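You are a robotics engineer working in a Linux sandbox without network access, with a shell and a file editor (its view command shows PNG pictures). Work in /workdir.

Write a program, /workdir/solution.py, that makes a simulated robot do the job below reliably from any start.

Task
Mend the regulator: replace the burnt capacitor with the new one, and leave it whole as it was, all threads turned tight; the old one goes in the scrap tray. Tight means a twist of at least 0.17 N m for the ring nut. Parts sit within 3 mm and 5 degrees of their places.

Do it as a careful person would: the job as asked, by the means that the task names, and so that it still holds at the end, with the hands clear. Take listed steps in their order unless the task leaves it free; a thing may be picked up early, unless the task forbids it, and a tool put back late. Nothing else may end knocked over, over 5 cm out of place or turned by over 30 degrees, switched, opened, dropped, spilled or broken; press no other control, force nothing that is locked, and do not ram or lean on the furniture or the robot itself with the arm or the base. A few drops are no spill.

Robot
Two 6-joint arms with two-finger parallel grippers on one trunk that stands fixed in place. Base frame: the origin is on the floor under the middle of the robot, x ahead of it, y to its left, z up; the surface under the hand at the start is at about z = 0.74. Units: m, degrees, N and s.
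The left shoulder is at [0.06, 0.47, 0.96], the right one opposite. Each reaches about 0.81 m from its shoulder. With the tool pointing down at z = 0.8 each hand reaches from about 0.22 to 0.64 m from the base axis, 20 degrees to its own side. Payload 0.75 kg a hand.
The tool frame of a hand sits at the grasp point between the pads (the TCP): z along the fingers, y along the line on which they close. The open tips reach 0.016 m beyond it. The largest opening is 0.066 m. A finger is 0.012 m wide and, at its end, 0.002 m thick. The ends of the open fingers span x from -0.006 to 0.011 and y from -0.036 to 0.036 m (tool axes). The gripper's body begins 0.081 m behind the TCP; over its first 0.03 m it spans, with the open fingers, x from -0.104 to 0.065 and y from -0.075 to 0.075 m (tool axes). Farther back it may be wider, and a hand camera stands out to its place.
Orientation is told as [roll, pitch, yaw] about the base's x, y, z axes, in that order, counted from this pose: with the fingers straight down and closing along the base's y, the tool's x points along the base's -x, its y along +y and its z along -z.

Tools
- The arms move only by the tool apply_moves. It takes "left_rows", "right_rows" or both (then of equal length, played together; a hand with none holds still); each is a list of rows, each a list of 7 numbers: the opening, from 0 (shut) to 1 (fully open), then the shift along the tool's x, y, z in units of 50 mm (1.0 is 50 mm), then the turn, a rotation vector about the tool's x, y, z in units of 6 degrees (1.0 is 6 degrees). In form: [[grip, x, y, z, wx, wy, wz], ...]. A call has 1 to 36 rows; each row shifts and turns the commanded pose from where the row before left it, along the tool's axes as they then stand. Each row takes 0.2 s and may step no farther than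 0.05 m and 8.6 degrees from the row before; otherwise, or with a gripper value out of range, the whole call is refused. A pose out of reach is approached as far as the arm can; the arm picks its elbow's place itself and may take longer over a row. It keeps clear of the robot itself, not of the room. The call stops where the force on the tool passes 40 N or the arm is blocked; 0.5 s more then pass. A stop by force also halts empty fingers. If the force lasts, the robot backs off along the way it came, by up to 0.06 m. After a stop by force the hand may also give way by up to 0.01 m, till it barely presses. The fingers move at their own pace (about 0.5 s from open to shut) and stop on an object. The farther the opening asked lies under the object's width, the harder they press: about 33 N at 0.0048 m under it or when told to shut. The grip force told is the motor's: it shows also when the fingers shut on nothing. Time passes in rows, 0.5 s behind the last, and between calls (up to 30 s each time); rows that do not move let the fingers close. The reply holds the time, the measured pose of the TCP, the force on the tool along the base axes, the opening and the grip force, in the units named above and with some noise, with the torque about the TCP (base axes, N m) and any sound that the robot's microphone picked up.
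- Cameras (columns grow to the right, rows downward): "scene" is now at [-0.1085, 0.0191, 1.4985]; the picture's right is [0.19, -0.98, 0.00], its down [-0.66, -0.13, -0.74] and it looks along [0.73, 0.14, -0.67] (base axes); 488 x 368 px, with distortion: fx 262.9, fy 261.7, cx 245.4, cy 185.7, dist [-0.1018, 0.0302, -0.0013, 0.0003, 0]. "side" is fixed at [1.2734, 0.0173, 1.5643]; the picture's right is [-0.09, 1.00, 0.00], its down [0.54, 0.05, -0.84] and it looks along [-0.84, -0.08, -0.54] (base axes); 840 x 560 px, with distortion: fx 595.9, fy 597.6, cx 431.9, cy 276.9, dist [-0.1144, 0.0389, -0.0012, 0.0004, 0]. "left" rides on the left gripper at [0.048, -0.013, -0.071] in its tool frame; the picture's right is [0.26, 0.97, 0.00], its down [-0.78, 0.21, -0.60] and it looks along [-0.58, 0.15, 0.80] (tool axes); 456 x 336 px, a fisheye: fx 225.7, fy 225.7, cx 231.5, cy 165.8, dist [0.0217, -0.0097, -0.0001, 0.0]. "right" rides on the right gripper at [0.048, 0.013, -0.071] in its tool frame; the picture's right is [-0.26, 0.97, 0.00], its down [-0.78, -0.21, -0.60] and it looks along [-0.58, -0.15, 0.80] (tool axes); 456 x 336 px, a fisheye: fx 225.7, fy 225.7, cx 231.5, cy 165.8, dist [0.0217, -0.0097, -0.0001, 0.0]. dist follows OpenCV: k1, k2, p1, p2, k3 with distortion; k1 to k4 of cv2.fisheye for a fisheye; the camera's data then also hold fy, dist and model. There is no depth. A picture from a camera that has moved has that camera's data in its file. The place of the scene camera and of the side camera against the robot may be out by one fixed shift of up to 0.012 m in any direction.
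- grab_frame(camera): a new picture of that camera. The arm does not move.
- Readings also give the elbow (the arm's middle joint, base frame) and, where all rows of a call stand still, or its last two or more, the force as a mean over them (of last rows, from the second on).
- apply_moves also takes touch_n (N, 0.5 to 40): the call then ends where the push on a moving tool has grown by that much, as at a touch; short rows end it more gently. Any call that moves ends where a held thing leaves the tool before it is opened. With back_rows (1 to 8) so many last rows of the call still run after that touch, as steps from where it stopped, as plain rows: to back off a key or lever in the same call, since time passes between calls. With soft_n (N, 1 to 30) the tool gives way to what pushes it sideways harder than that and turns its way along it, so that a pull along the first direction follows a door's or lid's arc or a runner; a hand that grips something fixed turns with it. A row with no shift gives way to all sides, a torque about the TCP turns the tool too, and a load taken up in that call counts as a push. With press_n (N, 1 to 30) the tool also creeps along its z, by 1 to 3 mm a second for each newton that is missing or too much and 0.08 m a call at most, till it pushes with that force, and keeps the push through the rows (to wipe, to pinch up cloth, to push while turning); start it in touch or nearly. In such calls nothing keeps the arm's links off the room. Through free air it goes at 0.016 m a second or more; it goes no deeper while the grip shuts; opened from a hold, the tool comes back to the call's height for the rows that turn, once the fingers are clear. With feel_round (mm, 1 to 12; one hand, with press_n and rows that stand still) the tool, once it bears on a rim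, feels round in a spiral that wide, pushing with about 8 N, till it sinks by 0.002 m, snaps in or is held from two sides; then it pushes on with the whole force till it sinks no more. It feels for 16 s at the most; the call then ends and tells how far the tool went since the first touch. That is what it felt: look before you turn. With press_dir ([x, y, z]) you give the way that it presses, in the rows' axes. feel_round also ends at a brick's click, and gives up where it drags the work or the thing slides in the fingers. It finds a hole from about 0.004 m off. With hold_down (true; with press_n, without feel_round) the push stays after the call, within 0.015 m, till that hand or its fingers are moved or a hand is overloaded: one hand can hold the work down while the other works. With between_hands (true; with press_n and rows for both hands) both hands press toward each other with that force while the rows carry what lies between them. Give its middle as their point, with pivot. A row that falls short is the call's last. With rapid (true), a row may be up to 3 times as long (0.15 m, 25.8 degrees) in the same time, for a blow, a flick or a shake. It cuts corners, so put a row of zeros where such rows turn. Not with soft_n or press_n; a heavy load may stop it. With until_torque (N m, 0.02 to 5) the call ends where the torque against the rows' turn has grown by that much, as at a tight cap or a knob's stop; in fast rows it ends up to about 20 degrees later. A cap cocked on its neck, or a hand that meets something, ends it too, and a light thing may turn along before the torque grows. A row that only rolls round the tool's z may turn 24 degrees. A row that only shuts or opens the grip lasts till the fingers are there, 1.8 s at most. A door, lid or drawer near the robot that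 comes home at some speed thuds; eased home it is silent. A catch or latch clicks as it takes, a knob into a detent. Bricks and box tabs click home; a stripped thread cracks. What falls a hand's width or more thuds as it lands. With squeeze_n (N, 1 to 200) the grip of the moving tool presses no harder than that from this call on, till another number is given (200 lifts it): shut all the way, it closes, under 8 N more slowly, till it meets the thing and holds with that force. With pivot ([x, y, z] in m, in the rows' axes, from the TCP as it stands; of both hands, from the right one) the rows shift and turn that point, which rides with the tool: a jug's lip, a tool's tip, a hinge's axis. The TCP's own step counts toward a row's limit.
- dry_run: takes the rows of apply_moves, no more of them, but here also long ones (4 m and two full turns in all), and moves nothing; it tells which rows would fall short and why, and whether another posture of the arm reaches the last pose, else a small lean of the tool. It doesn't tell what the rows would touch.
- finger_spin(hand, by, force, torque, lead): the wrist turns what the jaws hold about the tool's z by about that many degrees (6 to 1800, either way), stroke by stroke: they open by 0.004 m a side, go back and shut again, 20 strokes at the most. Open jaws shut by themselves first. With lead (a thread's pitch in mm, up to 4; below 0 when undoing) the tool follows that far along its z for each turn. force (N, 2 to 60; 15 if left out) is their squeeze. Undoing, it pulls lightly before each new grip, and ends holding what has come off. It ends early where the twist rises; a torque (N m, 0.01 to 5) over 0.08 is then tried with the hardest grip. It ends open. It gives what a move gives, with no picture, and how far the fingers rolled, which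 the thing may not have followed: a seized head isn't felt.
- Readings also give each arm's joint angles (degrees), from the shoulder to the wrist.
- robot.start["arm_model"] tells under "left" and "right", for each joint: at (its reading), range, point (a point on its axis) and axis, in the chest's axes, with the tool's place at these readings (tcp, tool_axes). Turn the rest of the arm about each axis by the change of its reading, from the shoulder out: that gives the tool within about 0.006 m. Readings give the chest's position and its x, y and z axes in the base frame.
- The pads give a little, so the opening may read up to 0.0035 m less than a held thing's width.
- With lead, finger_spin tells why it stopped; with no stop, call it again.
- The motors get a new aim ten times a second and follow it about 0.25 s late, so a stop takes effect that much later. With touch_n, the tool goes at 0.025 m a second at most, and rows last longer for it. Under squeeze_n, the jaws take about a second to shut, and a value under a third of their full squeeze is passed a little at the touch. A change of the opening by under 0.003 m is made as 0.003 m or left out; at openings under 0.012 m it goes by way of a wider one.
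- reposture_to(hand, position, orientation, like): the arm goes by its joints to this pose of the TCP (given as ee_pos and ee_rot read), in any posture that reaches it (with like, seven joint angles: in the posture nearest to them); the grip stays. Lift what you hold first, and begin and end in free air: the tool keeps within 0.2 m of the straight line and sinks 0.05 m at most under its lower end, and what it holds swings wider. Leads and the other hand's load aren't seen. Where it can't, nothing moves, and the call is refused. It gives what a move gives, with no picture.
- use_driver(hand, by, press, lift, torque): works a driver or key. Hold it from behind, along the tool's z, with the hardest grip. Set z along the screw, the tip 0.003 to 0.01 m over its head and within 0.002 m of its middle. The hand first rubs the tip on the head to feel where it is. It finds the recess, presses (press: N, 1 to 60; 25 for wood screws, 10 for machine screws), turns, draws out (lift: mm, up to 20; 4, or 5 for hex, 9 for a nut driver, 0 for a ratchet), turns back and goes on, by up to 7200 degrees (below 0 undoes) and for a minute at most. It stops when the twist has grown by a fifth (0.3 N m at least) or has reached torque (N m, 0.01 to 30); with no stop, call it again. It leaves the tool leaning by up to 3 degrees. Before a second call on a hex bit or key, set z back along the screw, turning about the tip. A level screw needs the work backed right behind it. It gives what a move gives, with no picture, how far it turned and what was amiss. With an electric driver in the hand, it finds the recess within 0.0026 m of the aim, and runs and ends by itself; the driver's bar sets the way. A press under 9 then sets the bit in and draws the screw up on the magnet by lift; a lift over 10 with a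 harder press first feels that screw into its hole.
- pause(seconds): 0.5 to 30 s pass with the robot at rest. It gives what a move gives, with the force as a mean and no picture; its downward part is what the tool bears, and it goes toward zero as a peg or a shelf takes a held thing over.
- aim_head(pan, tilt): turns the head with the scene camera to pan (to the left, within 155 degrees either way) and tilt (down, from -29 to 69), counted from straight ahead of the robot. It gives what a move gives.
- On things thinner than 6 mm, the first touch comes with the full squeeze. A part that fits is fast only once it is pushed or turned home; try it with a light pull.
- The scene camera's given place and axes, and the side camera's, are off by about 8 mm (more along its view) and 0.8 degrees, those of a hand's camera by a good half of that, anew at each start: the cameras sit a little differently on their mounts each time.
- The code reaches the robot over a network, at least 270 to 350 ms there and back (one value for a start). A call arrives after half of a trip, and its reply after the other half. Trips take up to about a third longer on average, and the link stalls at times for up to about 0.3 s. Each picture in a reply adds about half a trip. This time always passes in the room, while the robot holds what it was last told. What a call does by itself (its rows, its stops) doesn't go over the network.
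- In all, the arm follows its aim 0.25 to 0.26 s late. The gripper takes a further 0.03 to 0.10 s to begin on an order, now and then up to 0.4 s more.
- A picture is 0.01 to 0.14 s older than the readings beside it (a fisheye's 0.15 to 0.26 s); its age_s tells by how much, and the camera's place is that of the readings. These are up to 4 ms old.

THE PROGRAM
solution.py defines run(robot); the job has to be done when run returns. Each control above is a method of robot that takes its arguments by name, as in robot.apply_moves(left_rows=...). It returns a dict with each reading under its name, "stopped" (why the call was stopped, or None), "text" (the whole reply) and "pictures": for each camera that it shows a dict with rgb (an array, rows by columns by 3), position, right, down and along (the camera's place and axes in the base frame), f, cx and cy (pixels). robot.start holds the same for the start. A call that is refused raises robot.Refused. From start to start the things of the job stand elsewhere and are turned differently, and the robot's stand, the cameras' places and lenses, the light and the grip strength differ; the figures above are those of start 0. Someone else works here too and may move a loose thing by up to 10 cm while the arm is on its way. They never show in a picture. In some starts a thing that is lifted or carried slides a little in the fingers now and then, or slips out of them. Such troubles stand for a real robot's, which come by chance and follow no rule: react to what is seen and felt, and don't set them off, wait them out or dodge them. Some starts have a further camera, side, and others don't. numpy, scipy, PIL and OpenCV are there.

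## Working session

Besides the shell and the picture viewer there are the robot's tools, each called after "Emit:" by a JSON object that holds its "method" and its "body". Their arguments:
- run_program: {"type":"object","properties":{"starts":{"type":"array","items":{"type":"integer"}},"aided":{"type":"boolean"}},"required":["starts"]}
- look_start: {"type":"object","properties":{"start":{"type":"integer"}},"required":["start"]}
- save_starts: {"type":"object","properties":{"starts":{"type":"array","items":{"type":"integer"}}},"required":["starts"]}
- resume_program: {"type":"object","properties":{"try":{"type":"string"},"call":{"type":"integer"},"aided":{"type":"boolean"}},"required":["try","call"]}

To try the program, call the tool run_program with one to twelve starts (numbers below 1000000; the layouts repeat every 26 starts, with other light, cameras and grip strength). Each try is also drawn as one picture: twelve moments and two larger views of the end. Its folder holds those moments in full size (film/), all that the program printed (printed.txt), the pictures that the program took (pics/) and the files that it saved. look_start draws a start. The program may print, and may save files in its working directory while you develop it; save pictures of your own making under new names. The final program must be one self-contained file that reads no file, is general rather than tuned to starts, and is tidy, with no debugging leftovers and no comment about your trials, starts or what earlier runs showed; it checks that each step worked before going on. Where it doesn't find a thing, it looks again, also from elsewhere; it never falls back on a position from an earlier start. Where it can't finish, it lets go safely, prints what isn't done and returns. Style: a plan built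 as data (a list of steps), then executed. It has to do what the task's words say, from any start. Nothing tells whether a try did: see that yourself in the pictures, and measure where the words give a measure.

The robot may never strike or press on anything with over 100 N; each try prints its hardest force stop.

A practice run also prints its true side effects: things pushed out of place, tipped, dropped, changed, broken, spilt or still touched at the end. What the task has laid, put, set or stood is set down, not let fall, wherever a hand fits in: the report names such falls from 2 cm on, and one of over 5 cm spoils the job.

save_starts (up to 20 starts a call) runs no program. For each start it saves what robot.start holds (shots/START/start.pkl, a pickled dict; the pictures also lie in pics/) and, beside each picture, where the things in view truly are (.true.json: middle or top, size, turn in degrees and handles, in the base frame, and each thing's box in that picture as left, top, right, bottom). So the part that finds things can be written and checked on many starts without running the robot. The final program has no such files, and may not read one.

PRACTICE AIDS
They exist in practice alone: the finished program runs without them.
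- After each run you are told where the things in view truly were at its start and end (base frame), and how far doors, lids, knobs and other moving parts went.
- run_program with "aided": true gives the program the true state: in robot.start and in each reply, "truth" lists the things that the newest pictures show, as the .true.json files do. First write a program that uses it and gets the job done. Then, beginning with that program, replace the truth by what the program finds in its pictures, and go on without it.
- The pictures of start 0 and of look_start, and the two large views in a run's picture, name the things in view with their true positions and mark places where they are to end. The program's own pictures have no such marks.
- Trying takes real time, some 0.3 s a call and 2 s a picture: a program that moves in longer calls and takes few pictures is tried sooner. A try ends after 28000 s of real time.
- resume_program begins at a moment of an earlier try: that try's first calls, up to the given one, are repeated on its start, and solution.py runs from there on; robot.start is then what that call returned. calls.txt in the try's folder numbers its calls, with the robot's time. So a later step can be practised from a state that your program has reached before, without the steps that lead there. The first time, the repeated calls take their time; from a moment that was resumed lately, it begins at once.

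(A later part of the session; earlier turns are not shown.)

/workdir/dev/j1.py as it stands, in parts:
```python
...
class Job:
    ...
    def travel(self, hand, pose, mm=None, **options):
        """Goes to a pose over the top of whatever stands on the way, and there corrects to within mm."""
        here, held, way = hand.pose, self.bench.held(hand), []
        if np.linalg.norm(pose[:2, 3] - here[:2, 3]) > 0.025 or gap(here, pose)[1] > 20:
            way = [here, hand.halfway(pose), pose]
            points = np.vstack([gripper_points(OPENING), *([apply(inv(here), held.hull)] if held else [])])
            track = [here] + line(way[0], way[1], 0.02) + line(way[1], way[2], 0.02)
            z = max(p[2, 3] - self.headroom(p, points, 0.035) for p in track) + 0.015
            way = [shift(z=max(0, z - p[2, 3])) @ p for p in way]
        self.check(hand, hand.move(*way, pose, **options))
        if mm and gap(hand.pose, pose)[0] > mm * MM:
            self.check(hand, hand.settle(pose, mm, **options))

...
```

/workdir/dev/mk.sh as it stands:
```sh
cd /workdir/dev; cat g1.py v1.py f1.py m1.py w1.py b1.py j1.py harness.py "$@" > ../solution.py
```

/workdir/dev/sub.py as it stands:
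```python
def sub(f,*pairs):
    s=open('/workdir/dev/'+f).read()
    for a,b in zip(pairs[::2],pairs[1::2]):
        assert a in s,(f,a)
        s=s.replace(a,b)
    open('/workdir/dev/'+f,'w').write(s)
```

```bash
cd /workdir/dev; python - <<'E'
from sub import sub
sub('j1.py',"for p in track) + 0.015","for p in track) + (0.022 if held else 0.015)")
E
cd ..; sh dev/mk.sh; python -c "import solution"
```

```text
(no output)
```

Emit:
{"method": "run_program", "body": {"starts": [5,26,27,28,29,30,31,32,33,34,35,36], "aided": true}}

```text
start 5: the program ran to its end; ended at 1032 s after 525 calls; force stops 0; side effects: none; picture: runs/034_start5/film.png
truly, at the start (base frame, m): regulator cover middle [0.492, 0.165, 0.79], turned -90.0 degrees; new capacitor middle [0.477, 0.025, 0.781], turned -90.0 degrees; speed knob middle [0.492, 0.135, 0.825], turned -90.0 degrees; scrap tray top [0.492, -0.07, 0.768], turned -90.0 degrees; scrap tray middle [0.492, -0.07, 0.776], turned -90.0 degrees; regulator base middle [0.492, 0.165, 0.795], turned -90.0 degrees; brown job board middle [0.577, 0.165, 0.755], turned -90.0 degrees
truly, at the end (base frame, m): regulator cover middle [0.493, 0.163, 0.79], turned -90.0 degrees; new capacitor middle [0.492, 0.185, 0.785], turned -90.0 degrees; speed knob middle [0.493, 0.133, 0.825], turned -89.0 degrees; burnt capacitor middle [0.488, -0.067, 0.777], turned -125.0 degrees; scrap tray top [0.492, -0.07, 0.768], turned -90.0 degrees; regulator base middle [0.493, 0.163, 0.795], turned -90.0 degrees; scrap tray middle [0.492, -0.07, 0.776], turned -90.0 degrees; brown job board middle [0.577, 0.165, 0.755], turned -90.0 degrees
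#19 bring: the regulator slipped out of the fingers
#525 The regulator is mended.

start 26: the program ran to its end; ended at 911 s after 483 calls; force stops 0; side effects: none; picture: runs/034_start26/film.png
truly, at the start (base frame, m): regulator cover middle [0.442, 0.215, 0.79], turned -90.0 degrees; new capacitor middle [0.427, 0.075, 0.781], turned -90.0 degrees; ring nut middle [0.442, 0.185, 0.81], turned -90.0 degrees; speed knob middle [0.442, 0.185, 0.825], turned -90.0 degrees; scrap tray top [0.442, -0.02, 0.768], turned -90.0 degrees; regulator base middle [0.442, 0.215, 0.795], turned -90.0 degrees; brown job board middle [0.527, 0.215, 0.755], turned -90.0 degrees; scrap tray middle [0.442, -0.02, 0.776], turned -90.0 degrees; leaflet middle [0.797, 0.215, 0.873], turned -90.0 degrees
truly, at the end (base frame, m): regulator cover middle [0.443, 0.216, 0.79], turned -90.0 degrees; new capacitor middle [0.443, 0.238, 0.785], turned -90.0 degrees; speed knob middle [0.442, 0.186, 0.825], turned -91.0 degrees; burnt capacitor middle [0.448, -0.024, 0.777], turned -146.0 degrees; scrap tray top [0.442, -0.02, 0.768], turned -90.0 degrees; regulator base middle [0.442, 0.216, 0.795], turned -90.0 degrees; brown job board middle [0.527, 0.215, 0.755], turned -90.0 degrees; scrap tray middle [0.442, -0.02, 0.776], turned -90.0 degrees
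#483 The regulator is mended.

start 27: the program ran to its end; ended at 910 s after 495 calls; force stops 0; side effects: none; picture: runs/034_start27/film.png
truly, at the start (base frame, m): regulator cover middle [0.442, 0.015, 0.79], turned -90.0 degrees; new capacitor middle [0.427, -0.125, 0.781], turned -90.0 degrees; speed knob middle [0.442, -0.015, 0.825], turned -90.0 degrees; scrap tray top [0.442, -0.22, 0.768], turned -90.0 degrees; regulator base middle [0.442, 0.015, 0.795], turned -90.0 degrees; scrap tray middle [0.442, -0.22, 0.776], turned -90.0 degrees; brown job board middle [0.527, 0.015, 0.755], turned -90.0 degrees
truly, at the end (base frame, m): regulator cover middle [0.444, 0.013, 0.79], turned -91.0 degrees; new capacitor middle [0.444, 0.035, 0.785], turned -91.0 degrees; ring nut middle [0.443, -0.017, 0.81], turned 98.0 degrees; speed knob middle [0.443, -0.017, 0.825], turned -90.0 degrees; burnt capacitor middle [0.429, -0.239, 0.777], turned -40.0 degrees; scrap tray top [0.442, -0.22, 0.768], turned -90.0 degrees; scrap tray middle [0.442, -0.22, 0.776], turned -90.0 degrees; regulator base middle [0.444, 0.013, 0.795], turned -91.0 degrees
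#287 refit cover: the cover does not go home
#495 The regulator is mended.

start 28: the program ran to its end; ended at 960 s after 505 calls; force stops 0; side effects: none; picture: runs/034_start28/film.png
truly, at the start (base frame, m): regulator cover middle [0.492, 0.165, 0.79], turned -90.0 degrees; new capacitor middle [0.477, 0.025, 0.781], turned -90.0 degrees; ring nut middle [0.492, 0.135, 0.81], turned -90.0 degrees; speed knob middle [0.492, 0.135, 0.825], turned -90.0 degrees; scrap tray top [0.492, -0.07, 0.768], turned -90.0 degrees; scrap tray middle [0.492, -0.07, 0.776], turned -90.0 degrees; regulator base middle [0.492, 0.165, 0.795], turned -90.0 degrees; brown job board middle [0.577, 0.165, 0.755], turned -90.0 degrees
truly, at the end (base frame, m): regulator cover middle [0.495, 0.165, 0.79], turned -90.0 degrees; new capacitor middle [0.494, 0.186, 0.785], turned -90.0 degrees; speed knob middle [0.494, 0.134, 0.825], turned -89.0 degrees; burnt capacitor middle [0.49, -0.067, 0.777], turned -121.0 degrees; scrap tray top [0.492, -0.07, 0.768], turned -90.0 degrees; regulator base middle [0.494, 0.164, 0.795], turned -90.0 degrees; scrap tray middle [0.492, -0.07, 0.776], turned -90.0 degrees; brown job board middle [0.577, 0.165, 0.755], turned -90.0 degrees
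#505 The regulator is mended.

start 29: the program ran to its end; ended at 1089 s after 564 calls; force stops 0; side effects: none; picture: runs/034_start29/film.png
truly, at the start (base frame, m): regulator cover middle [0.492, 0.115, 0.79], turned -90.0 degrees; new capacitor middle [0.477, -0.025, 0.781], turned -90.0 degrees; speed knob middle [0.492, 0.085, 0.825], turned -90.0 degrees; scrap tray top [0.492, -0.12, 0.768], turned -90.0 degrees; scrap tray middle [0.492, -0.12, 0.776], turned -90.0 degrees; regulator base middle [0.492, 0.115, 0.795], turned -90.0 degrees; brown job board middle [0.577, 0.115, 0.755], turned -90.0 degrees
truly, at the end (base frame, m): regulator cover middle [0.494, 0.115, 0.79], turned -90.0 degrees; new capacitor middle [0.493, 0.137, 0.785], turned -90.0 degrees; speed knob middle [0.493, 0.085, 0.825], turned -90.0 degrees; burnt capacitor middle [0.488, -0.113, 0.777], turned -127.0 degrees; scrap tray top [0.492, -0.12, 0.768], turned -90.0 degrees; scrap tray middle [0.492, -0.12, 0.776], turned -90.0 degrees; regulator base middle [0.493, 0.115, 0.795], turned -90.0 degrees
#294 refit cover: the cover does not go home
#306 refit cover: the cover does not go home
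#323 refit cover: the cover does not go home
#564 The regulator is mended.

start 30: the program ran to its end; ended at 1013 s after 503 calls; force stops 0; side effects: none; picture: runs/034_start30/film.png
truly, at the start (base frame, m): regulator cover middle [0.442, 0.115, 0.79], turned -90.0 degrees; new capacitor middle [0.427, -0.025, 0.781], turned -90.0 degrees; ring nut middle [0.442, 0.085, 0.81], turned -90.0 degrees; speed knob middle [0.442, 0.085, 0.825], turned -90.0 degrees; scrap tray top [0.442, -0.12, 0.768], turned -90.0 degrees; scrap tray middle [0.442, -0.12, 0.776], turned -90.0 degrees; regulator base middle [0.442, 0.115, 0.795], turned -90.0 degrees; brown job board middle [0.527, 0.115, 0.755], turned -90.0 degrees
truly, at the end (base frame, m): regulator cover middle [0.443, 0.115, 0.79], turned -90.0 degrees; new capacitor middle [0.442, 0.137, 0.785], turned -90.0 degrees; speed knob middle [0.442, 0.085, 0.825], turned -90.0 degrees; burnt capacitor middle [0.448, -0.127, 0.777], turned -153.0 degrees; scrap tray top [0.442, -0.12, 0.768], turned -90.0 degrees; scrap tray middle [0.442, -0.12, 0.776], turned -90.0 degrees; regulator base middle [0.442, 0.115, 0.795], turned -90.0 degrees; brown job board middle [0.527, 0.115, 0.755], turned -90.0 degrees
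#503 The regulator is mended.

start 31: the program ran to its end; ended at 1563 s after 555 calls; force stops 5, the hardest at 86 N; side effects: regulator base was pushed out of place; regulator cover is still touched; speed knob is still touched; picture: runs/034_start31/film.png
truly, at the start (base frame, m): regulator cover middle [0.492, 0.165, 0.79], turned -90.0 degrees; new capacitor middle [0.477, 0.025, 0.781], turned -90.0 degrees; speed knob middle [0.492, 0.135, 0.825], turned -90.0 degrees; scrap tray top [0.492, -0.07, 0.768], turned -90.0 degrees; scrap tray middle [0.492, -0.07, 0.776], turned -90.0 degrees; regulator base middle [0.492, 0.165, 0.795], turned -90.0 degrees; brown job board middle [0.577, 0.165, 0.755], turned -90.0 degrees
truly, at the end (base frame, m): regulator cover middle [0.295, -0.108, 0.768], turned -75.0 degrees; new capacitor middle [0.289, -0.087, 0.763], turned -75.0 degrees; ring nut middle [0.303, -0.138, 0.787], turned 44.0 degrees; speed knob middle [0.303, -0.138, 0.802], turned -81.0 degrees; burnt capacitor middle [0.479, -0.093, 0.777], turned 17.0 degrees; scrap tray top [0.492, -0.07, 0.768], turned -90.0 degrees; regulator base middle [0.295, -0.109, 0.773], turned -75.0 degrees; scrap tray middle [0.492, -0.07, 0.776], turned -90.0 degrees; brown job board middle [0.577, 0.165, 0.755], turned -90.0 degrees; folded blue shorts middle [0.458, -0.2, 0.498], turned -89.0 degrees; plywood board middle [0.462, -0.195, 0.469], turned -90.0 degrees
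#464 refit knob: the knob sits awry
#484 refit knob: the regulator is not where it was
#494 refit knob: the regulator is not where it was
#502 refit knob: the regulator was not found
#512 refit knob: the regulator is not where it was
#520 refit knob: the regulator was not found
#530 refit knob: the regulator is not where it was
#535 refit knob: the left hand was stopped: stopped in row 16 (left hand): the force on the tool passed its limit at 40 N (the readings are from after the stop) (hand on the other arm); the commanded pose is now the measured one
#540 refit knob: the left hand was stopped: stopped in row 8 (left hand): the force on the tool passed its limit at 86 N (the readings are from after the stop) (hand on the other arm); the commanded pose is now the measured one
#545 refit knob: the left hand was stopped: stopped in row 10 (left hand): the arm was blocked (hand on the other arm); the commanded pose is now the measured one
#547 let_go: the right hand was stopped: stopped in row 36 (right hand): the force on the tool passed its limit at 40 N (the readings are from after the stop); the commanded pose is now the measured one
#552 let_go: the right hand was stopped: stopped in row 4 (right hand): the force on the tool passed its limit at 55 N (the readings are from after the stop); the commanded pose is now the measured one
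#555 let_go: the right hand was stopped: stopped in row 4 (right hand): the force on the tool passed its limit at 42 N (the readings are from after the stop); the commanded pose is now the measured one
#555 Not done: refit knob, replace, withdraw

start 32: the program ran to its end; ended at 953 s after 506 calls; force stops 0; side effects: none; picture: runs/034_start32/film.png
truly, at the start (base frame, m): regulator cover middle [0.542, 0.215, 0.79], turned -90.0 degrees; new capacitor middle [0.527, 0.075, 0.781], turned -90.0 degrees; speed knob middle [0.542, 0.185, 0.825], turned -90.0 degrees; scrap tray top [0.542, -0.02, 0.768], turned -90.0 degrees; scrap tray middle [0.542, -0.02, 0.776], turned -90.0 degrees; regulator base middle [0.542, 0.215, 0.795], turned -90.0 degrees; brown job board middle [0.627, 0.215, 0.755], turned -90.0 degrees
truly, at the end (base frame, m): regulator cover middle [0.544, 0.216, 0.79], turned -90.0 degrees; new capacitor middle [0.543, 0.238, 0.785], turned -90.0 degrees; speed knob middle [0.544, 0.186, 0.825], turned -89.0 degrees; burnt capacitor middle [0.529, -0.041, 0.777], turned -49.0 degrees; scrap tray top [0.542, -0.02, 0.768], turned -90.0 degrees; regulator base middle [0.543, 0.216, 0.795], turned -90.0 degrees; scrap tray middle [0.542, -0.02, 0.776], turned -90.0 degrees; brown job board middle [0.627, 0.215, 0.755], turned -90.0 degrees
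#506 The regulator is mended.

start 33: the program ran to its end; ended at 973 s after 485 calls; force stops 0; side effects: none; picture: runs/034_start33/film.png
truly, at the start (base frame, m): regulator cover middle [0.442, 0.165, 0.79], turned -90.0 degrees; new capacitor middle [0.427, 0.025, 0.781], turned -90.0 degrees; speed knob middle [0.442, 0.135, 0.825], turned -90.0 degrees; scrap tray top [0.442, -0.07, 0.768], turned -90.0 degrees; scrap tray middle [0.442, -0.07, 0.776], turned -90.0 degrees; regulator base middle [0.442, 0.165, 0.795], turned -90.0 degrees; brown job board middle [0.527, 0.165, 0.755], turned -90.0 degrees
truly, at the end (base frame, m): regulator cover middle [0.443, 0.165, 0.79], turned -89.0 degrees; new capacitor middle [0.442, 0.187, 0.785], turned -89.0 degrees; speed knob middle [0.443, 0.135, 0.825], turned -89.0 degrees; burnt capacitor middle [0.437, -0.066, 0.777], turned -118.0 degrees; scrap tray top [0.442, -0.07, 0.768], turned -90.0 degrees; regulator base middle [0.443, 0.165, 0.795], turned -89.0 degrees; scrap tray middle [0.442, -0.07, 0.776], turned -90.0 degrees; brown job board middle [0.527, 0.165, 0.755], turned -90.0 degrees
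#251 refit new capacitor: the new capacitor does not go home
#485 The regulator is mended.

start 34: the program ran to its end; ended at 1140 s after 583 calls; force stops 0; side effects: none; picture: runs/034_start34/film.png
truly, at the start (base frame, m): regulator cover middle [0.542, 0.165, 0.79], turned -90.0 degrees; new capacitor middle [0.527, 0.025, 0.781], turned -90.0 degrees; ring nut middle [0.542, 0.135, 0.81], turned -90.0 degrees; speed knob middle [0.542, 0.135, 0.825], turned -90.0 degrees; scrap tray top [0.542, -0.07, 0.768], turned -90.0 degrees; scrap tray middle [0.542, -0.07, 0.776], turned -90.0 degrees; regulator base middle [0.542, 0.165, 0.795], turned -90.0 degrees
truly, at the end (base frame, m): regulator cover middle [0.542, 0.166, 0.79], turned -90.0 degrees; new capacitor middle [0.542, 0.188, 0.785], turned -90.0 degrees; ring nut middle [0.541, 0.136, 0.81], turned -7.0 degrees; speed knob middle [0.541, 0.136, 0.825], turned -91.0 degrees; burnt capacitor middle [0.526, -0.085, 0.777], turned 119.0 degrees; scrap tray top [0.542, -0.07, 0.768], turned -90.0 degrees; regulator base middle [0.541, 0.166, 0.795], turned -90.0 degrees; scrap tray middle [0.542, -0.07, 0.776], turned -90.0 degrees
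#266 refit new capacitor: the new capacitor does not go home
#281 refit new capacitor: the new capacitor does not go home
#294 refit new capacitor: the new capacitor does not go home
#583 The regulator is mended.

start 35: the program ran to its end; ended at 959 s after 508 calls; force stops 0; side effects: none; picture: runs/034_start35/film.png
truly, at the start (base frame, m): regulator cover middle [0.492, 0.115, 0.79], turned -90.0 degrees; new capacitor middle [0.477, -0.025, 0.781], turned -90.0 degrees; speed knob middle [0.492, 0.085, 0.825], turned -90.0 degrees; scrap tray top [0.492, -0.12, 0.768], turned -90.0 degrees; regulator base middle [0.492, 0.115, 0.795], turned -90.0 degrees; brown job board middle [0.577, 0.115, 0.755], turned -90.0 degrees; scrap tray middle [0.492, -0.12, 0.776], turned -90.0 degrees
truly, at the end (base frame, m): regulator cover middle [0.496, 0.114, 0.79], turned -89.0 degrees; new capacitor middle [0.495, 0.136, 0.785], turned -89.0 degrees; speed knob middle [0.495, 0.084, 0.825], turned -89.0 degrees; burnt capacitor middle [0.48, -0.129, 0.777], turned 136.0 degrees; scrap tray top [0.492, -0.12, 0.768], turned -90.0 degrees; scrap tray middle [0.492, -0.12, 0.776], turned -90.0 degrees; regulator base middle [0.495, 0.114, 0.795], turned -89.0 degrees; brown job board middle [0.577, 0.115, 0.755], turned -90.0 degrees
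#508 The regulator is mended.

start 36: the program ran to its end; ended at 970 s after 509 calls; force stops 0; side effects: none; picture: runs/034_start36/film.png
truly, at the start (base frame, m): regulator cover middle [0.442, 0.065, 0.79], turned -90.0 degrees; new capacitor middle [0.427, -0.075, 0.781], turned -90.0 degrees; speed knob middle [0.442, 0.035, 0.825], turned -90.0 degrees; scrap tray top [0.442, -0.17, 0.768], turned -90.0 degrees; scrap tray middle [0.442, -0.17, 0.776], turned -90.0 degrees; regulator base middle [0.442, 0.065, 0.795], turned -90.0 degrees; brown job board middle [0.527, 0.065, 0.755], turned -90.0 degrees
truly, at the end (base frame, m): regulator cover middle [0.443, 0.065, 0.79], turned -90.0 degrees; new capacitor middle [0.442, 0.086, 0.785], turned -90.0 degrees; speed knob middle [0.442, 0.034, 0.825], turned -89.0 degrees; burnt capacitor middle [0.43, -0.191, 0.777], turned -37.0 degrees; scrap tray top [0.442, -0.17, 0.768], turned -90.0 degrees; scrap tray middle [0.442, -0.17, 0.776], turned -90.0 degrees; regulator base middle [0.442, 0.064, 0.795], turned -90.0 degrees
#298 refit nut: the nut has been moved
#509 The regulator is mended.
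```

```bash
cd /workdir; cat > dev/h.sh <<'E'
# h.sh run from to [width] : lines of dbg.txt between two call numbers
awk -v a=$2 -v b=$3 '/^#[0-9]+ /{n=substr($1,2)+0} n>=a&&n<=b' runs/$1/dbg.txt | grep -v grab_f | sed -E "s/(${5:-burnt}) (seat)?\[[^]]*\] y-?[0-9]+ t(0|90)( \| |$)//g; s/ +/ /g; s/\[ /[/g; s/apply_ //; s/\(the readings.*//" | cut -c1-${4:-200}
E
sh dev/h.sh 034_start31 440 505 220 'burnt|cover|new c'
```

```text
#440 t=809.8 L6 [313. 35. 818.1][-0.6 47.5 90.3] F[8.7 -8.1 -9.4] T[-12 13 -2] w0.0 g26 
#441 t=815.1 L20 [297.9 380.3 981.1][-0.8 0.3 45.4] F[0.1 0.3 -7.2] T[-22 -30 2] w66.0 g0 
#442 t=821.0 R24 [296.1 -160.1 827.2][0.1 15.3 -89. ] F[2.2 1.6 5.1] T[-23 21 12] w66.0 g0 
 T: nut seat[0 0 0] y118 t0 | knob [301 -142 740] y-90 t0 | regul [315 -24 740] y-91 t0
 look right knob True {'board': 0.76, 'regul': 0.36, 'knob': 0.89} eps [0.4 -0.7 0.7 0. -0.1 0.1] rel [2.4 1.2 0.7 0.4 0.2 0.9] err [-4.2 -2. -0.1]
#444 t=823.6 R5 [299.9 -151.7 782.7][0. 15.1 -90.3] F[-5.9 -6.2 4.4] T[-20 24 14] w66.0 g0 
 T: nut seat[0 0 0] y118 t0 | knob [301 -142 740] y-90 t0 | regul [315 -24 740] y-91 t0
 look right knob True {'board': 0.88, 'regul': 0.32, 'knob': 0.76} eps [0.5 -1. 0.7 -0. -0.1 -0. ] rel [0.1 0.5 0. -0. -0. -0.1] err [-4.7 -2.4 -0.1]
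#446 t=826.4 R6 [296.3 -149.6 757.7][-0. 15.2 -90.1] F[1.8 1.7 4.9] T[-16 22 13] w48.0 g0 
#447 t=828.1 R1 [296.3 -149.4 757.6][0.1 15.2 -90.4] F[-2. -2.3 5.7] T[26 -18 -11] w28.9 g33 
#448 t=830.4 R7 [295.3 -148.3 779.1][0.2 15.5 -89.9] F[7.4 7.5 -7.4] T[-21 23 12] w28.9 g32 
#449 t=833.4 R11 [314.5 -60.9 860.9][0.2 15.2 -90.1] F[-7.4 -10.2 -1.3] T[26 -16 -10] w28.9 g33 
 T: nut seat[0 0 0] y118 t0 | knob seat[-1 3 50] y7 t0 | regul [315 -24 740] y-91 t0
 grip knob 0.66 moved [0.5 -0. -0.9 -0. 0. -0. ] seat [0.8 -0. 17.4]
 look right regulator True {'board': 0.94, 'tray': 0.4, 'regul': 0.71} eps [0.2 -0.1 -0.1 -0. -0.2 -0. ] rel [-1.1 2.2 -0.9 0. -0. 1.7] err [-3. -0.9 -0.5]
#451 t=836.0 R4 [311.5 -60.7 831.4][-0.2 14.3 -91.6] F[0.8 0.3 4.4] T[-26 13 15] w28.9 g32 
 T: nut seat[0 0 0] y118 t0 | knob seat[1 1 21] y6 t1 | regul [315 -24 740] y-91 t0
 grip knob 0.62 moved [0.2 -0. -0.2 -0. 0. -0. ] seat [0.9 -0. 17.2]
 look right regulator True {'board': 0.62, 'tray': 0.33, 'regul': 0.62} eps [0.3 -0.2 -0.3 -0. -0. -0. ] rel [0.4 0.2 -0.3 -0.1 -0. -0.1] err [-3.1 -0.7 -0.4]
#453 t=839.0 R6 [311.2 -60.7 824. ][0.2 15.2 -91.9] F[0.9 2.3 4.1] T[-24 15 13] w28.9 g33 
#454 t=840.6 R4 [309.5 -59.3 823.1][-0.2 15.7 -91.6] F[-6.7 -8.5 2.5] T[1 -15 2] w28.9 g33 
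#455 t=842.3 R4 [311.4 -60.9 822.8][0.4 15.2 -91.5] F[-7.5 -9.2 1.7] T[27 -12 -11] w28.9 g33 
#456 t=843.9 R4 [310.2 -60. 822.8][-0.3 14.9 -91.6] F[-4.2 -6. 1.8] T[-14 0 7] w28.9 g32 
#457 t=846.5 R9 [310.3 -60.8 810.6][0.1 15.1 -91.9] F[0.7 0.9 6.9] T[-12 27 1] w28.9 g33 
#458 t=849.0 R8 [310.5 -59.8 810.7][-0.1 15.3 -91.9] F[3.1 3.8 14.1] T[-29 16 15] w28.9 g34 
#459 t=851.5 R8 [310.6 -60. 810.6][0.2 15.2 -91.4] F[-0.5 -1.2 15.7] T[14 6 -11] w28.9 g33 
#460 t=854.3 R10 [310.2 -60.4 809.5][0.1 15.2 -91.5] F[-2.8 -3.2 27.8] T[8 -6 16] w28.9 g33 ['heard: snap']
#461 t=856.1 R5 [310.1 -61.8 809.7][0.1 14.6 -91.4] F[-1.3 -1.5 -6.9] T[38 -21 -13] w28.9 g33 
#462 t=857.4 R1 [310.6 -62.3 809.9][0.3 14.5 -91.2] F[2.4 2.8 -6.4] T[-13 16 3] w42.9 g0 
#463 t=859.8 R8 [310.1 -62.9 853.6][-0. 14.7 -91.3] F[0.9 -0.3 -8. ] T[28 -13 -11] w42.9 g0 
 T: nut seat[0 1 0] y118 t0 | knob seat[0 1 0] y6 t0 | regul [314 -26 740] y-91 t0
 look right regulator True {'board': 0.94, 'tray': 0.34, 'regul': 0.75} eps [0.4 0.4 -0. -0.2 0.1 -0.1] rel [-2.4 0.5 0.2 -0.1 -0.2 0.3] err [-2.4 -0.5 -0.7]
 inspect knob 0.81 [0.1 -0.1 -0.1 -0. -0.1 6.3]
!!!! refit knob: the knob sits awry
== checkpoint 464 trouble
#465 t=865.7 L21 [310.3 -13.1 832.7][0.1 47. 88.2] F[-5.1 8. 5.3] T[-3 16 -33] w66.0 g0 
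 T: nut seat[0 1 0] y118 t0 | knob seat[0 1 0] y6 t0 | regul [314 -26 740] y-91 t0
 look left regulator True {'board': 0.83, 'tray': 0.47, 'regul': 0.76} eps [0.3 -0.4 -0. -0.2 0.1 -0.1] rel [0.8 0.7 0. 0. -0.1 -0.3] err [-2.4 -0.6 -0.4]
#467 t=868.1 L4 [314.6 -19.4 810.5][-0.4 48.1 88.3] F[-4.7 6.7 5.9] T[16 -20 3] w0.0 g26 
#468 t=870.2 L6 [314.4 -19.6 800.5][-0.2 48.3 88.5] F[0.8 0.6 4.3] T[-3 -2 -15] w0.0 g26 
#469 t=871.8 L4 [311.3 -17.2 798. ][-0. 47.8 88.7] F[9. -10.1 -9.9] T[-10 18 -30] w0.0 g26 
#470 t=874.9 L11 [310.3 -18.4 793.1][0.7 48.2 89.2] F[-0.6 -0.5 19.9] T[-1 -21 16] w0.0 g25 
#471 t=876.7 R5 [312.1 -73.8 879.2][0.2 15.1 -85.2] F[8.8 11.8 -3.8] T[13 -30 -5] w65.9 g0 
 T: nut seat[0 1 0] y118 t0 | knob seat[0 1 0] y6 t0 | regul [314 -26 740] y-91 t0
 look right regulator True {'board': 0.94, 'tray': 0.42, 'regul': 0.87} eps [0.1 -0. 0.3 -0. 0.1 -0. ] rel [0.3 -0.2 0.3 0. 0.2 0.2] err [-2.5 -0.7 -0.5]
#473 t=879.3 R5 [310.7 -63.8 832.6][-0.1 14.7 -85.2] F[-5.6 -8. 3.9] T[-28 14 14] w65.9 g0 
 T: nut seat[0 1 0] y118 t0 | knob seat[0 1 0] y6 t0 | regul [314 -26 740] y-91 t0
 look right regulator True {'board': 0.95, 'tray': 0.55, 'regul': 0.81} eps [0.6 0. 0. -0.1 0. -0.1] rel [-0. 0.6 -0.3 0. -0.1 -0.3] err [-2.6 -0.8 -0.3]
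#475 t=882.1 R6 [312.2 -62.1 813.4][-0.1 14.8 -85.4] F[0.6 1.4 5.5] T[-28 15 12] w47.9 g0 
#476 t=883.8 R4 [310.3 -61.7 810.6][0.1 15.5 -84.8] F[1.7 2.8 3.9] T[-19 10 9] w47.9 g0 
#477 t=885.4 R4 [310.6 -63.2 810.2][0.1 15. -84.7] F[-4.4 -5.4 -1.8] T[25 -15 -10] w47.9 g0 
#478 t=887.2 R1 [310.8 -63.1 810.3][0.1 15.1 -84.7] F[-3.2 -3.3 -0.9] T[9 -20 -7] w28.9 g33 
#479 t=891.6 R18 [305.8 -71.4 811.4][-1.8 12.5 -84.8] F[9.1 12.9 -31.5] T[24 -41 -17] w29.0 g33 
 T: new c seat[0 -1 0] y0 t1 | nut seat[0 0 0] y119 t0 | knob seat[0 0 0] y7 t0 | regul [309 -34 740] y-92 t0
 grip knob 0.76 moved [-0.3 -0.2 0.4 -0. 0. -0. ] seat [1.1 -0.2 18.9]
 look right regulator False {'board': 0.9, 'tray': 0.36} eps [0. -0. 0.2 -0. -0. 0. ] rel [0. -0.5 0.2 0.1 0.1 0.1] err [2.4 7.2 0.7]
#481 t=894.6 L6 [310.7 -14.6 816.6][-0.1 47. 88.3] F[5.3 -7.1 -8.7] T[2 5 7] w0.0 g26 
#482 t=899.5 L20 [297.6 379.7 981.5][-1.4 0.2 45.5] F[2.8 -1.3 -5.5] T[-24 -28 5] w66.0 g0 
#483 t=901.3 R5 [313. -62.6 865.3][0.1 15.3 -90.9] F[2.4 3.1 -10.7] T[24 -12 -10] w28.9 g33 
 T: cover seat[1 0 0] y0 t10 | new c seat[3 0 6] y0 t10 | nut seat[-3 0 14] y119 t10 | knob seat[-6 -2 14] y7 t10 | regul [321 -30 778] y-98 t10
 grip knob 0.67 moved [-1.1 0. -0. -0. -10.9 0. ] seat [-0. -0.2 18.9]
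 search regulator [295.9 -6.6 740. ][0. 0. -7.4] 0.24 13.2s
 look right regulator False {'board': 0.96, 'tray': 0.42} eps [-0.3 -0.1 0.5 -0.1 -0.1 -0.1] rel [0. -0.4 0.4 0.1 -0. -0.1] err [-9.6 3.2 6.7]
!!!! refit knob: the regulator is not where it was
== checkpoint 484 trouble
#485 t=922.9 R33 [296.7 -52.9 864.3][0.2 0.7 59.6] F[-5.3 -11. -0.6] T[18 -2 -9] w28.9 g33 
 T: cover seat[2 0 -1] y0 t25 | new c seat[6 0 12] y0 t25 | nut seat[-9 -1 29] y118 t25 | knob seat[-15 -2 28] y8 t25 | regul [287 -65 757] y52 t25
 grip knob 0.8 moved [0.2 0.1 -0.2 0. -0. 0. ] seat [0.2 -0.1 18.7]
 search regulator [350.8 32. 740. ][0. 0. -91.8] 0.28 25.5s
 look right regulator False {'board': 0.61, 'tray': 0.72} eps [-0.3 -0.1 -0.4 0. 0.1 0. ] rel [0.1 -0.3 -1. -0.3 0.1 0.1] err [24.4 38.5 -143.3]
#487 t=952.4 R11 [199.7 -99.4 914.9][-0.5 -1.2 60.7] F[6.6 11.4 -1.7] T[3 -31 7] w28.9 g32 
 T: cover seat[3 -1 -5] y0 t57 | new c seat[16 -3 23] y0 t57 | nut seat[-25 5 45] y94 t57 | knob seat[-36 10 40] y-7 t57 | regul [210 -95 791] y82 t57
 grip knob 0.26 moved [0. 0. 0. 0. 0. 0.] seat [0.2 -0.1 18.7]
 search regulator [354.1 134.1 740. ][0. 0. -11.6] 0.23 11.6s
 look right regulator False {'board': 0.74} eps [-0.3 0.3 -0.4 0. 0.2 0.1] rel [-0.5 -0.1 -0.1 -0.1 0. 0.1] err [101.4 68.5 -173.3]
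#489 t=967.9 R11 [307.5 -162.8 905.6][0.5 0.6 60.2] F[-7.9 -8.9 -3.4] T[15 -25 0] w28.9 g32 
 T: cover seat[3 -1 -5] y0 t55 | new c seat[16 -3 23] y0 t55 | nut seat[-24 5 45] y95 t55 | knob seat[-34 9 41] y-10 t55 | regul [319 -161 782] y82 t55
 grip knob 0.25 moved [0. 0. 0. 0. 0. 0.] seat [0.2 -0.1 18.7]
 search regulator [373.8 29.1 740. ][0. 0. -58.4] 0.27 13.1s
 look right regulator False {'board': 0.35} eps [0.2 0.1 0.2 0. -0. 0. ] rel [0.3 0.5 0.6 0.2 -0. -0.1] err [-7.6 134.5 -173.3]
#491 t=984.9 R11 [315.4 -19.3 904.3][-0.1 0.7 60.9] F[-10. -16.4 -4. ] T[29 -6 -1] w28.9 g32 
 T: cover seat[3 -2 -5] y0 t55 | new c seat[15 -4 23] y0 t55 | nut seat[-24 5 45] y95 t55 | knob seat[-34 10 41] y-9 t55 | regul [326 -18 779] y83 t55
 grip knob 0.26 moved [0. 0. 0. 0. 0. 0.] seat [0.2 -0.1 18.7]
 search regulator [323. -22.4 740. ][0. 0. -100.8] 0.39 21.3s
 look right regulator True {'board': 0.57, 'tray': 0.62, 'regul': 0.38} eps [-0.4 0.2 -0. -0.1 0.1 0.1] rel [5.2 -13.3 -0.2 -0.1 -0. 8.8] err [-2.7 -5.1 177. ]
#493 t=1015.4 R36 [314.2 -61.5 863.6][-0.3 25.4 -99.3] F[10.4 11.7 -7.3] T[-22 19 14] w28.9 g33 
 T: cover seat[2 0 -1] y0 t30 | new c seat[8 -2 15] y0 t30 | nut seat[-11 2 33] y113 t30 | knob seat[-18 5 32] y-7 t30 | regul [314 -41 754] y-84 t30
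 grip knob 0.27 moved [0. 0. 0. 0. 0. 0.] seat [0.2 -0.1 18.7]
 search regulator [282.2 -10.6 740. ][0. 0. 5.] 0.23 11.1s
 look right regulator False {'board': 0.64, 'tray': 0.48} eps [-0. -0.1 0.8 -0. -0.2 -0.1] rel [0.5 0.5 1.1 0.3 0.1 -0.2] err [9.4 18. -16. ]
!!!! refit knob: the regulator is not where it was
== checkpoint 494 trouble
#495 t=1035.3 R35 [309.6 -49.5 865.9][0.2 -0. 58.7] F[-7.5 -14.8 -1.7] T[26 -8 -6] w28.9 g33 
 T: cover seat[3 -2 -5] y0 t55 | new c seat[16 -3 23] y0 t55 | nut seat[-24 5 45] y95 t55 | knob seat[-35 9 41] y-10 t55 | regul [320 -48 740] y81 t55
 grip knob 0.31 moved [-1.6 -0.2 2. -0. -17.3 -0. ] seat [-1.4 -0.3 20.7]
 search regulator [318.4 -36.7 740. ][0. 0. -103.5] 0.3 24.9s
 look right regulator False {'board': 0.52, 'tray': 0.75} eps [-0. -0. -0.3 -0. 0.1 0.1] rel [0.1 -0.6 -1.3 -0.5 -0.1 0.2] err [3.3 25.1 179. ]
#497 t=1064.2 R11 [202.8 -90.7 911.8][-0.4 -0.1 59.8] F[5.8 14. -5.2] T[22 7 -3] w28.9 g32 
 T: cover seat[3 -2 -5] y0 t55 | new c seat[16 -4 23] y0 t55 | nut seat[-24 5 45] y94 t55 | knob seat[-34 10 41] y-10 t55 | regul [214 -89 787] y83 t55
 grip knob 0.56 moved [-1.4 0. -4.2 0. -14.9 -0. ] seat [-2.8 -0.3 16.4]
 search regulator [217.9 -77.3 740. ][0. 0. -101.] 0.33 11.4s
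 look right regulator False {'board': 0.75} eps [-0.2 0.2 -0.4 -0.1 0.2 0.1] rel [-0.2 -0.2 -0.2 -0.1 -0.1 0. ] err [109.4 66. 177. ]
#499 t=1079.5 R11 [321.3 -163.8 904.5][0.3 0.5 59.2] F[-8.4 -9.3 -4. ] T[15 -23 2] w28.9 g33 
 T: cover seat[3 -2 -5] y0 t55 | new c seat[17 -4 22] y0 t55 | nut seat[-23 4 45] y96 t55 | knob seat[-35 9 41] y-9 t55 | regul [332 -163 781] y81 t55
 grip knob 0.64 moved [-0. -0. 0.1 0. 0. -0. ] seat [-2.8 -0.3 16.6]
 search regulator [410.2 -58.4 740. ][0. 0. 146.4] 0.29 12.5s
 look right regulator False {} eps [-0.1 0.3 -0.3 -0. 0.2 0.1] rel [0. 0. 0. 0. 0. 0.] err [-8.6 140. 179. ]
#501 t=1095.9 R11 [323.4 -21.4 902.6][-0.1 0.8 59.6] F[-10.4 -17.1 -3.7] T[34 -7 1] w28.9 g33 
 T: cover seat[3 -2 -5] y0 t54 | new c seat[15 -4 22] y0 t54 | nut seat[-22 4 44] y95 t54 | knob seat[-34 8 40] y-10 t54 | regul [334 -21 779] y82 t54
 grip knob 0.67 moved [-0. -0. 0.2 0. 0. -0. ] seat [-2.9 -0.3 16.7]
 search regulator [331.5 -26.5 740. ][0. 0. -101.6] 0.31 19.7s
 look right regulator False {'board': 0.53, 'tray': 0.61} eps [-0.5 0.2 0.1 -0.2 0.1 0.1] rel [-0.1 -0.4 0.7 0.2 -0.1 0.1] err [-10.7 -2. 178. ]
!!!! refit knob: the regulator was not found
== checkpoint 502 trouble
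#503 t=1118.9 R7 [306.7 -49.6 868.3][-0.1 0.6 59.6] F[9.7 18.5 -5.2] T[-30 8 7] w28.9 g32 
 T: cover seat[3 -2 -5] y0 t54 | new c seat[15 -4 22] y0 t55 | nut seat[-23 4 44] y95 t54 | knob seat[-34 9 40] y-10 t54 | regul [318 -49 744] y82 t54
 grip knob 0.69 moved [0. 0. -0.2 0. 0. -0. ] seat [-2.8 -0.2 16.6]
 search regulator [363.1 51.3 740. ][0. 0. 45.8] 0.24 26.4s
 look right regulator False {'board': 0.54, 'tray': 0.72} eps [0.1 -0.1 -0.2 -0. 0.1 0.1] rel [0.4 0.5 -0.3 -0. 0.1 -0.1] err [5.3 26. 178. ]
#505 t=1149.2 R11 [201.2 -92.3 911.2][-0.1 -0.1 59.5] F[6. 14.4 -3.5] T[-3 12 0] w28.9 g33 
```

```bash
cd /workdir; ls; ls dev; wc -l dev/{g1,v1,f1,m1,w1,b1,j1,harness}.py; cat dev/mk.sh
```

```text
dev
old
pics
runs
shots
solution.py
start0
v
b1.py
bak031
bundle.py
cams014.pkl
dbg.py
e1.py
e10.py
e11.py
e12.py
e13.py
e14.py
e2.py
e3.py
e4.py
e5.py
e6.py
e7.py
e8.py
e9.py
f.sh
f1.py
fing.pkl
fing.py
g.sh
g1.py
h.sh
harness.py
j1.py
kin0.py
lib0.py
lib1.py
m1.py
mk.sh
mont.py
off.py
rep.py
show.py
sub.py
t1.py
t10.py
t11.py
t12.py
t13.py
t14.py
t2.py
t20.py
t21.py
t22.py
t23.py
t24.py
t25.py
t26.py
t27.py
t3.py
t30.py
t31.py
t32.py
t33.py
t34.py
t35.py
t36.py
t37.py
t38.py
t39.py
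t4.py
t40.py
t41.pkl
t41.py
t42.py
t5.py
t6.py
t7.py
t8.py
t9.py
trk0.py
true028.pkl
v1.py
vis0.py
w1.py
x0.py
x1.py
x2.py
  100 dev/g1.py
  319 dev/v1.py
   58 dev/f1.py
  188 dev/m1.py
  125 dev/w1.py
  210 dev/b1.py
  560 dev/j1.py
  108 dev/harness.py
 1668 total
cd /workdir/dev; cat g1.py v1.py f1.py m1.py w1.py b1.py j1.py harness.py "$@" > ../solution.py
```

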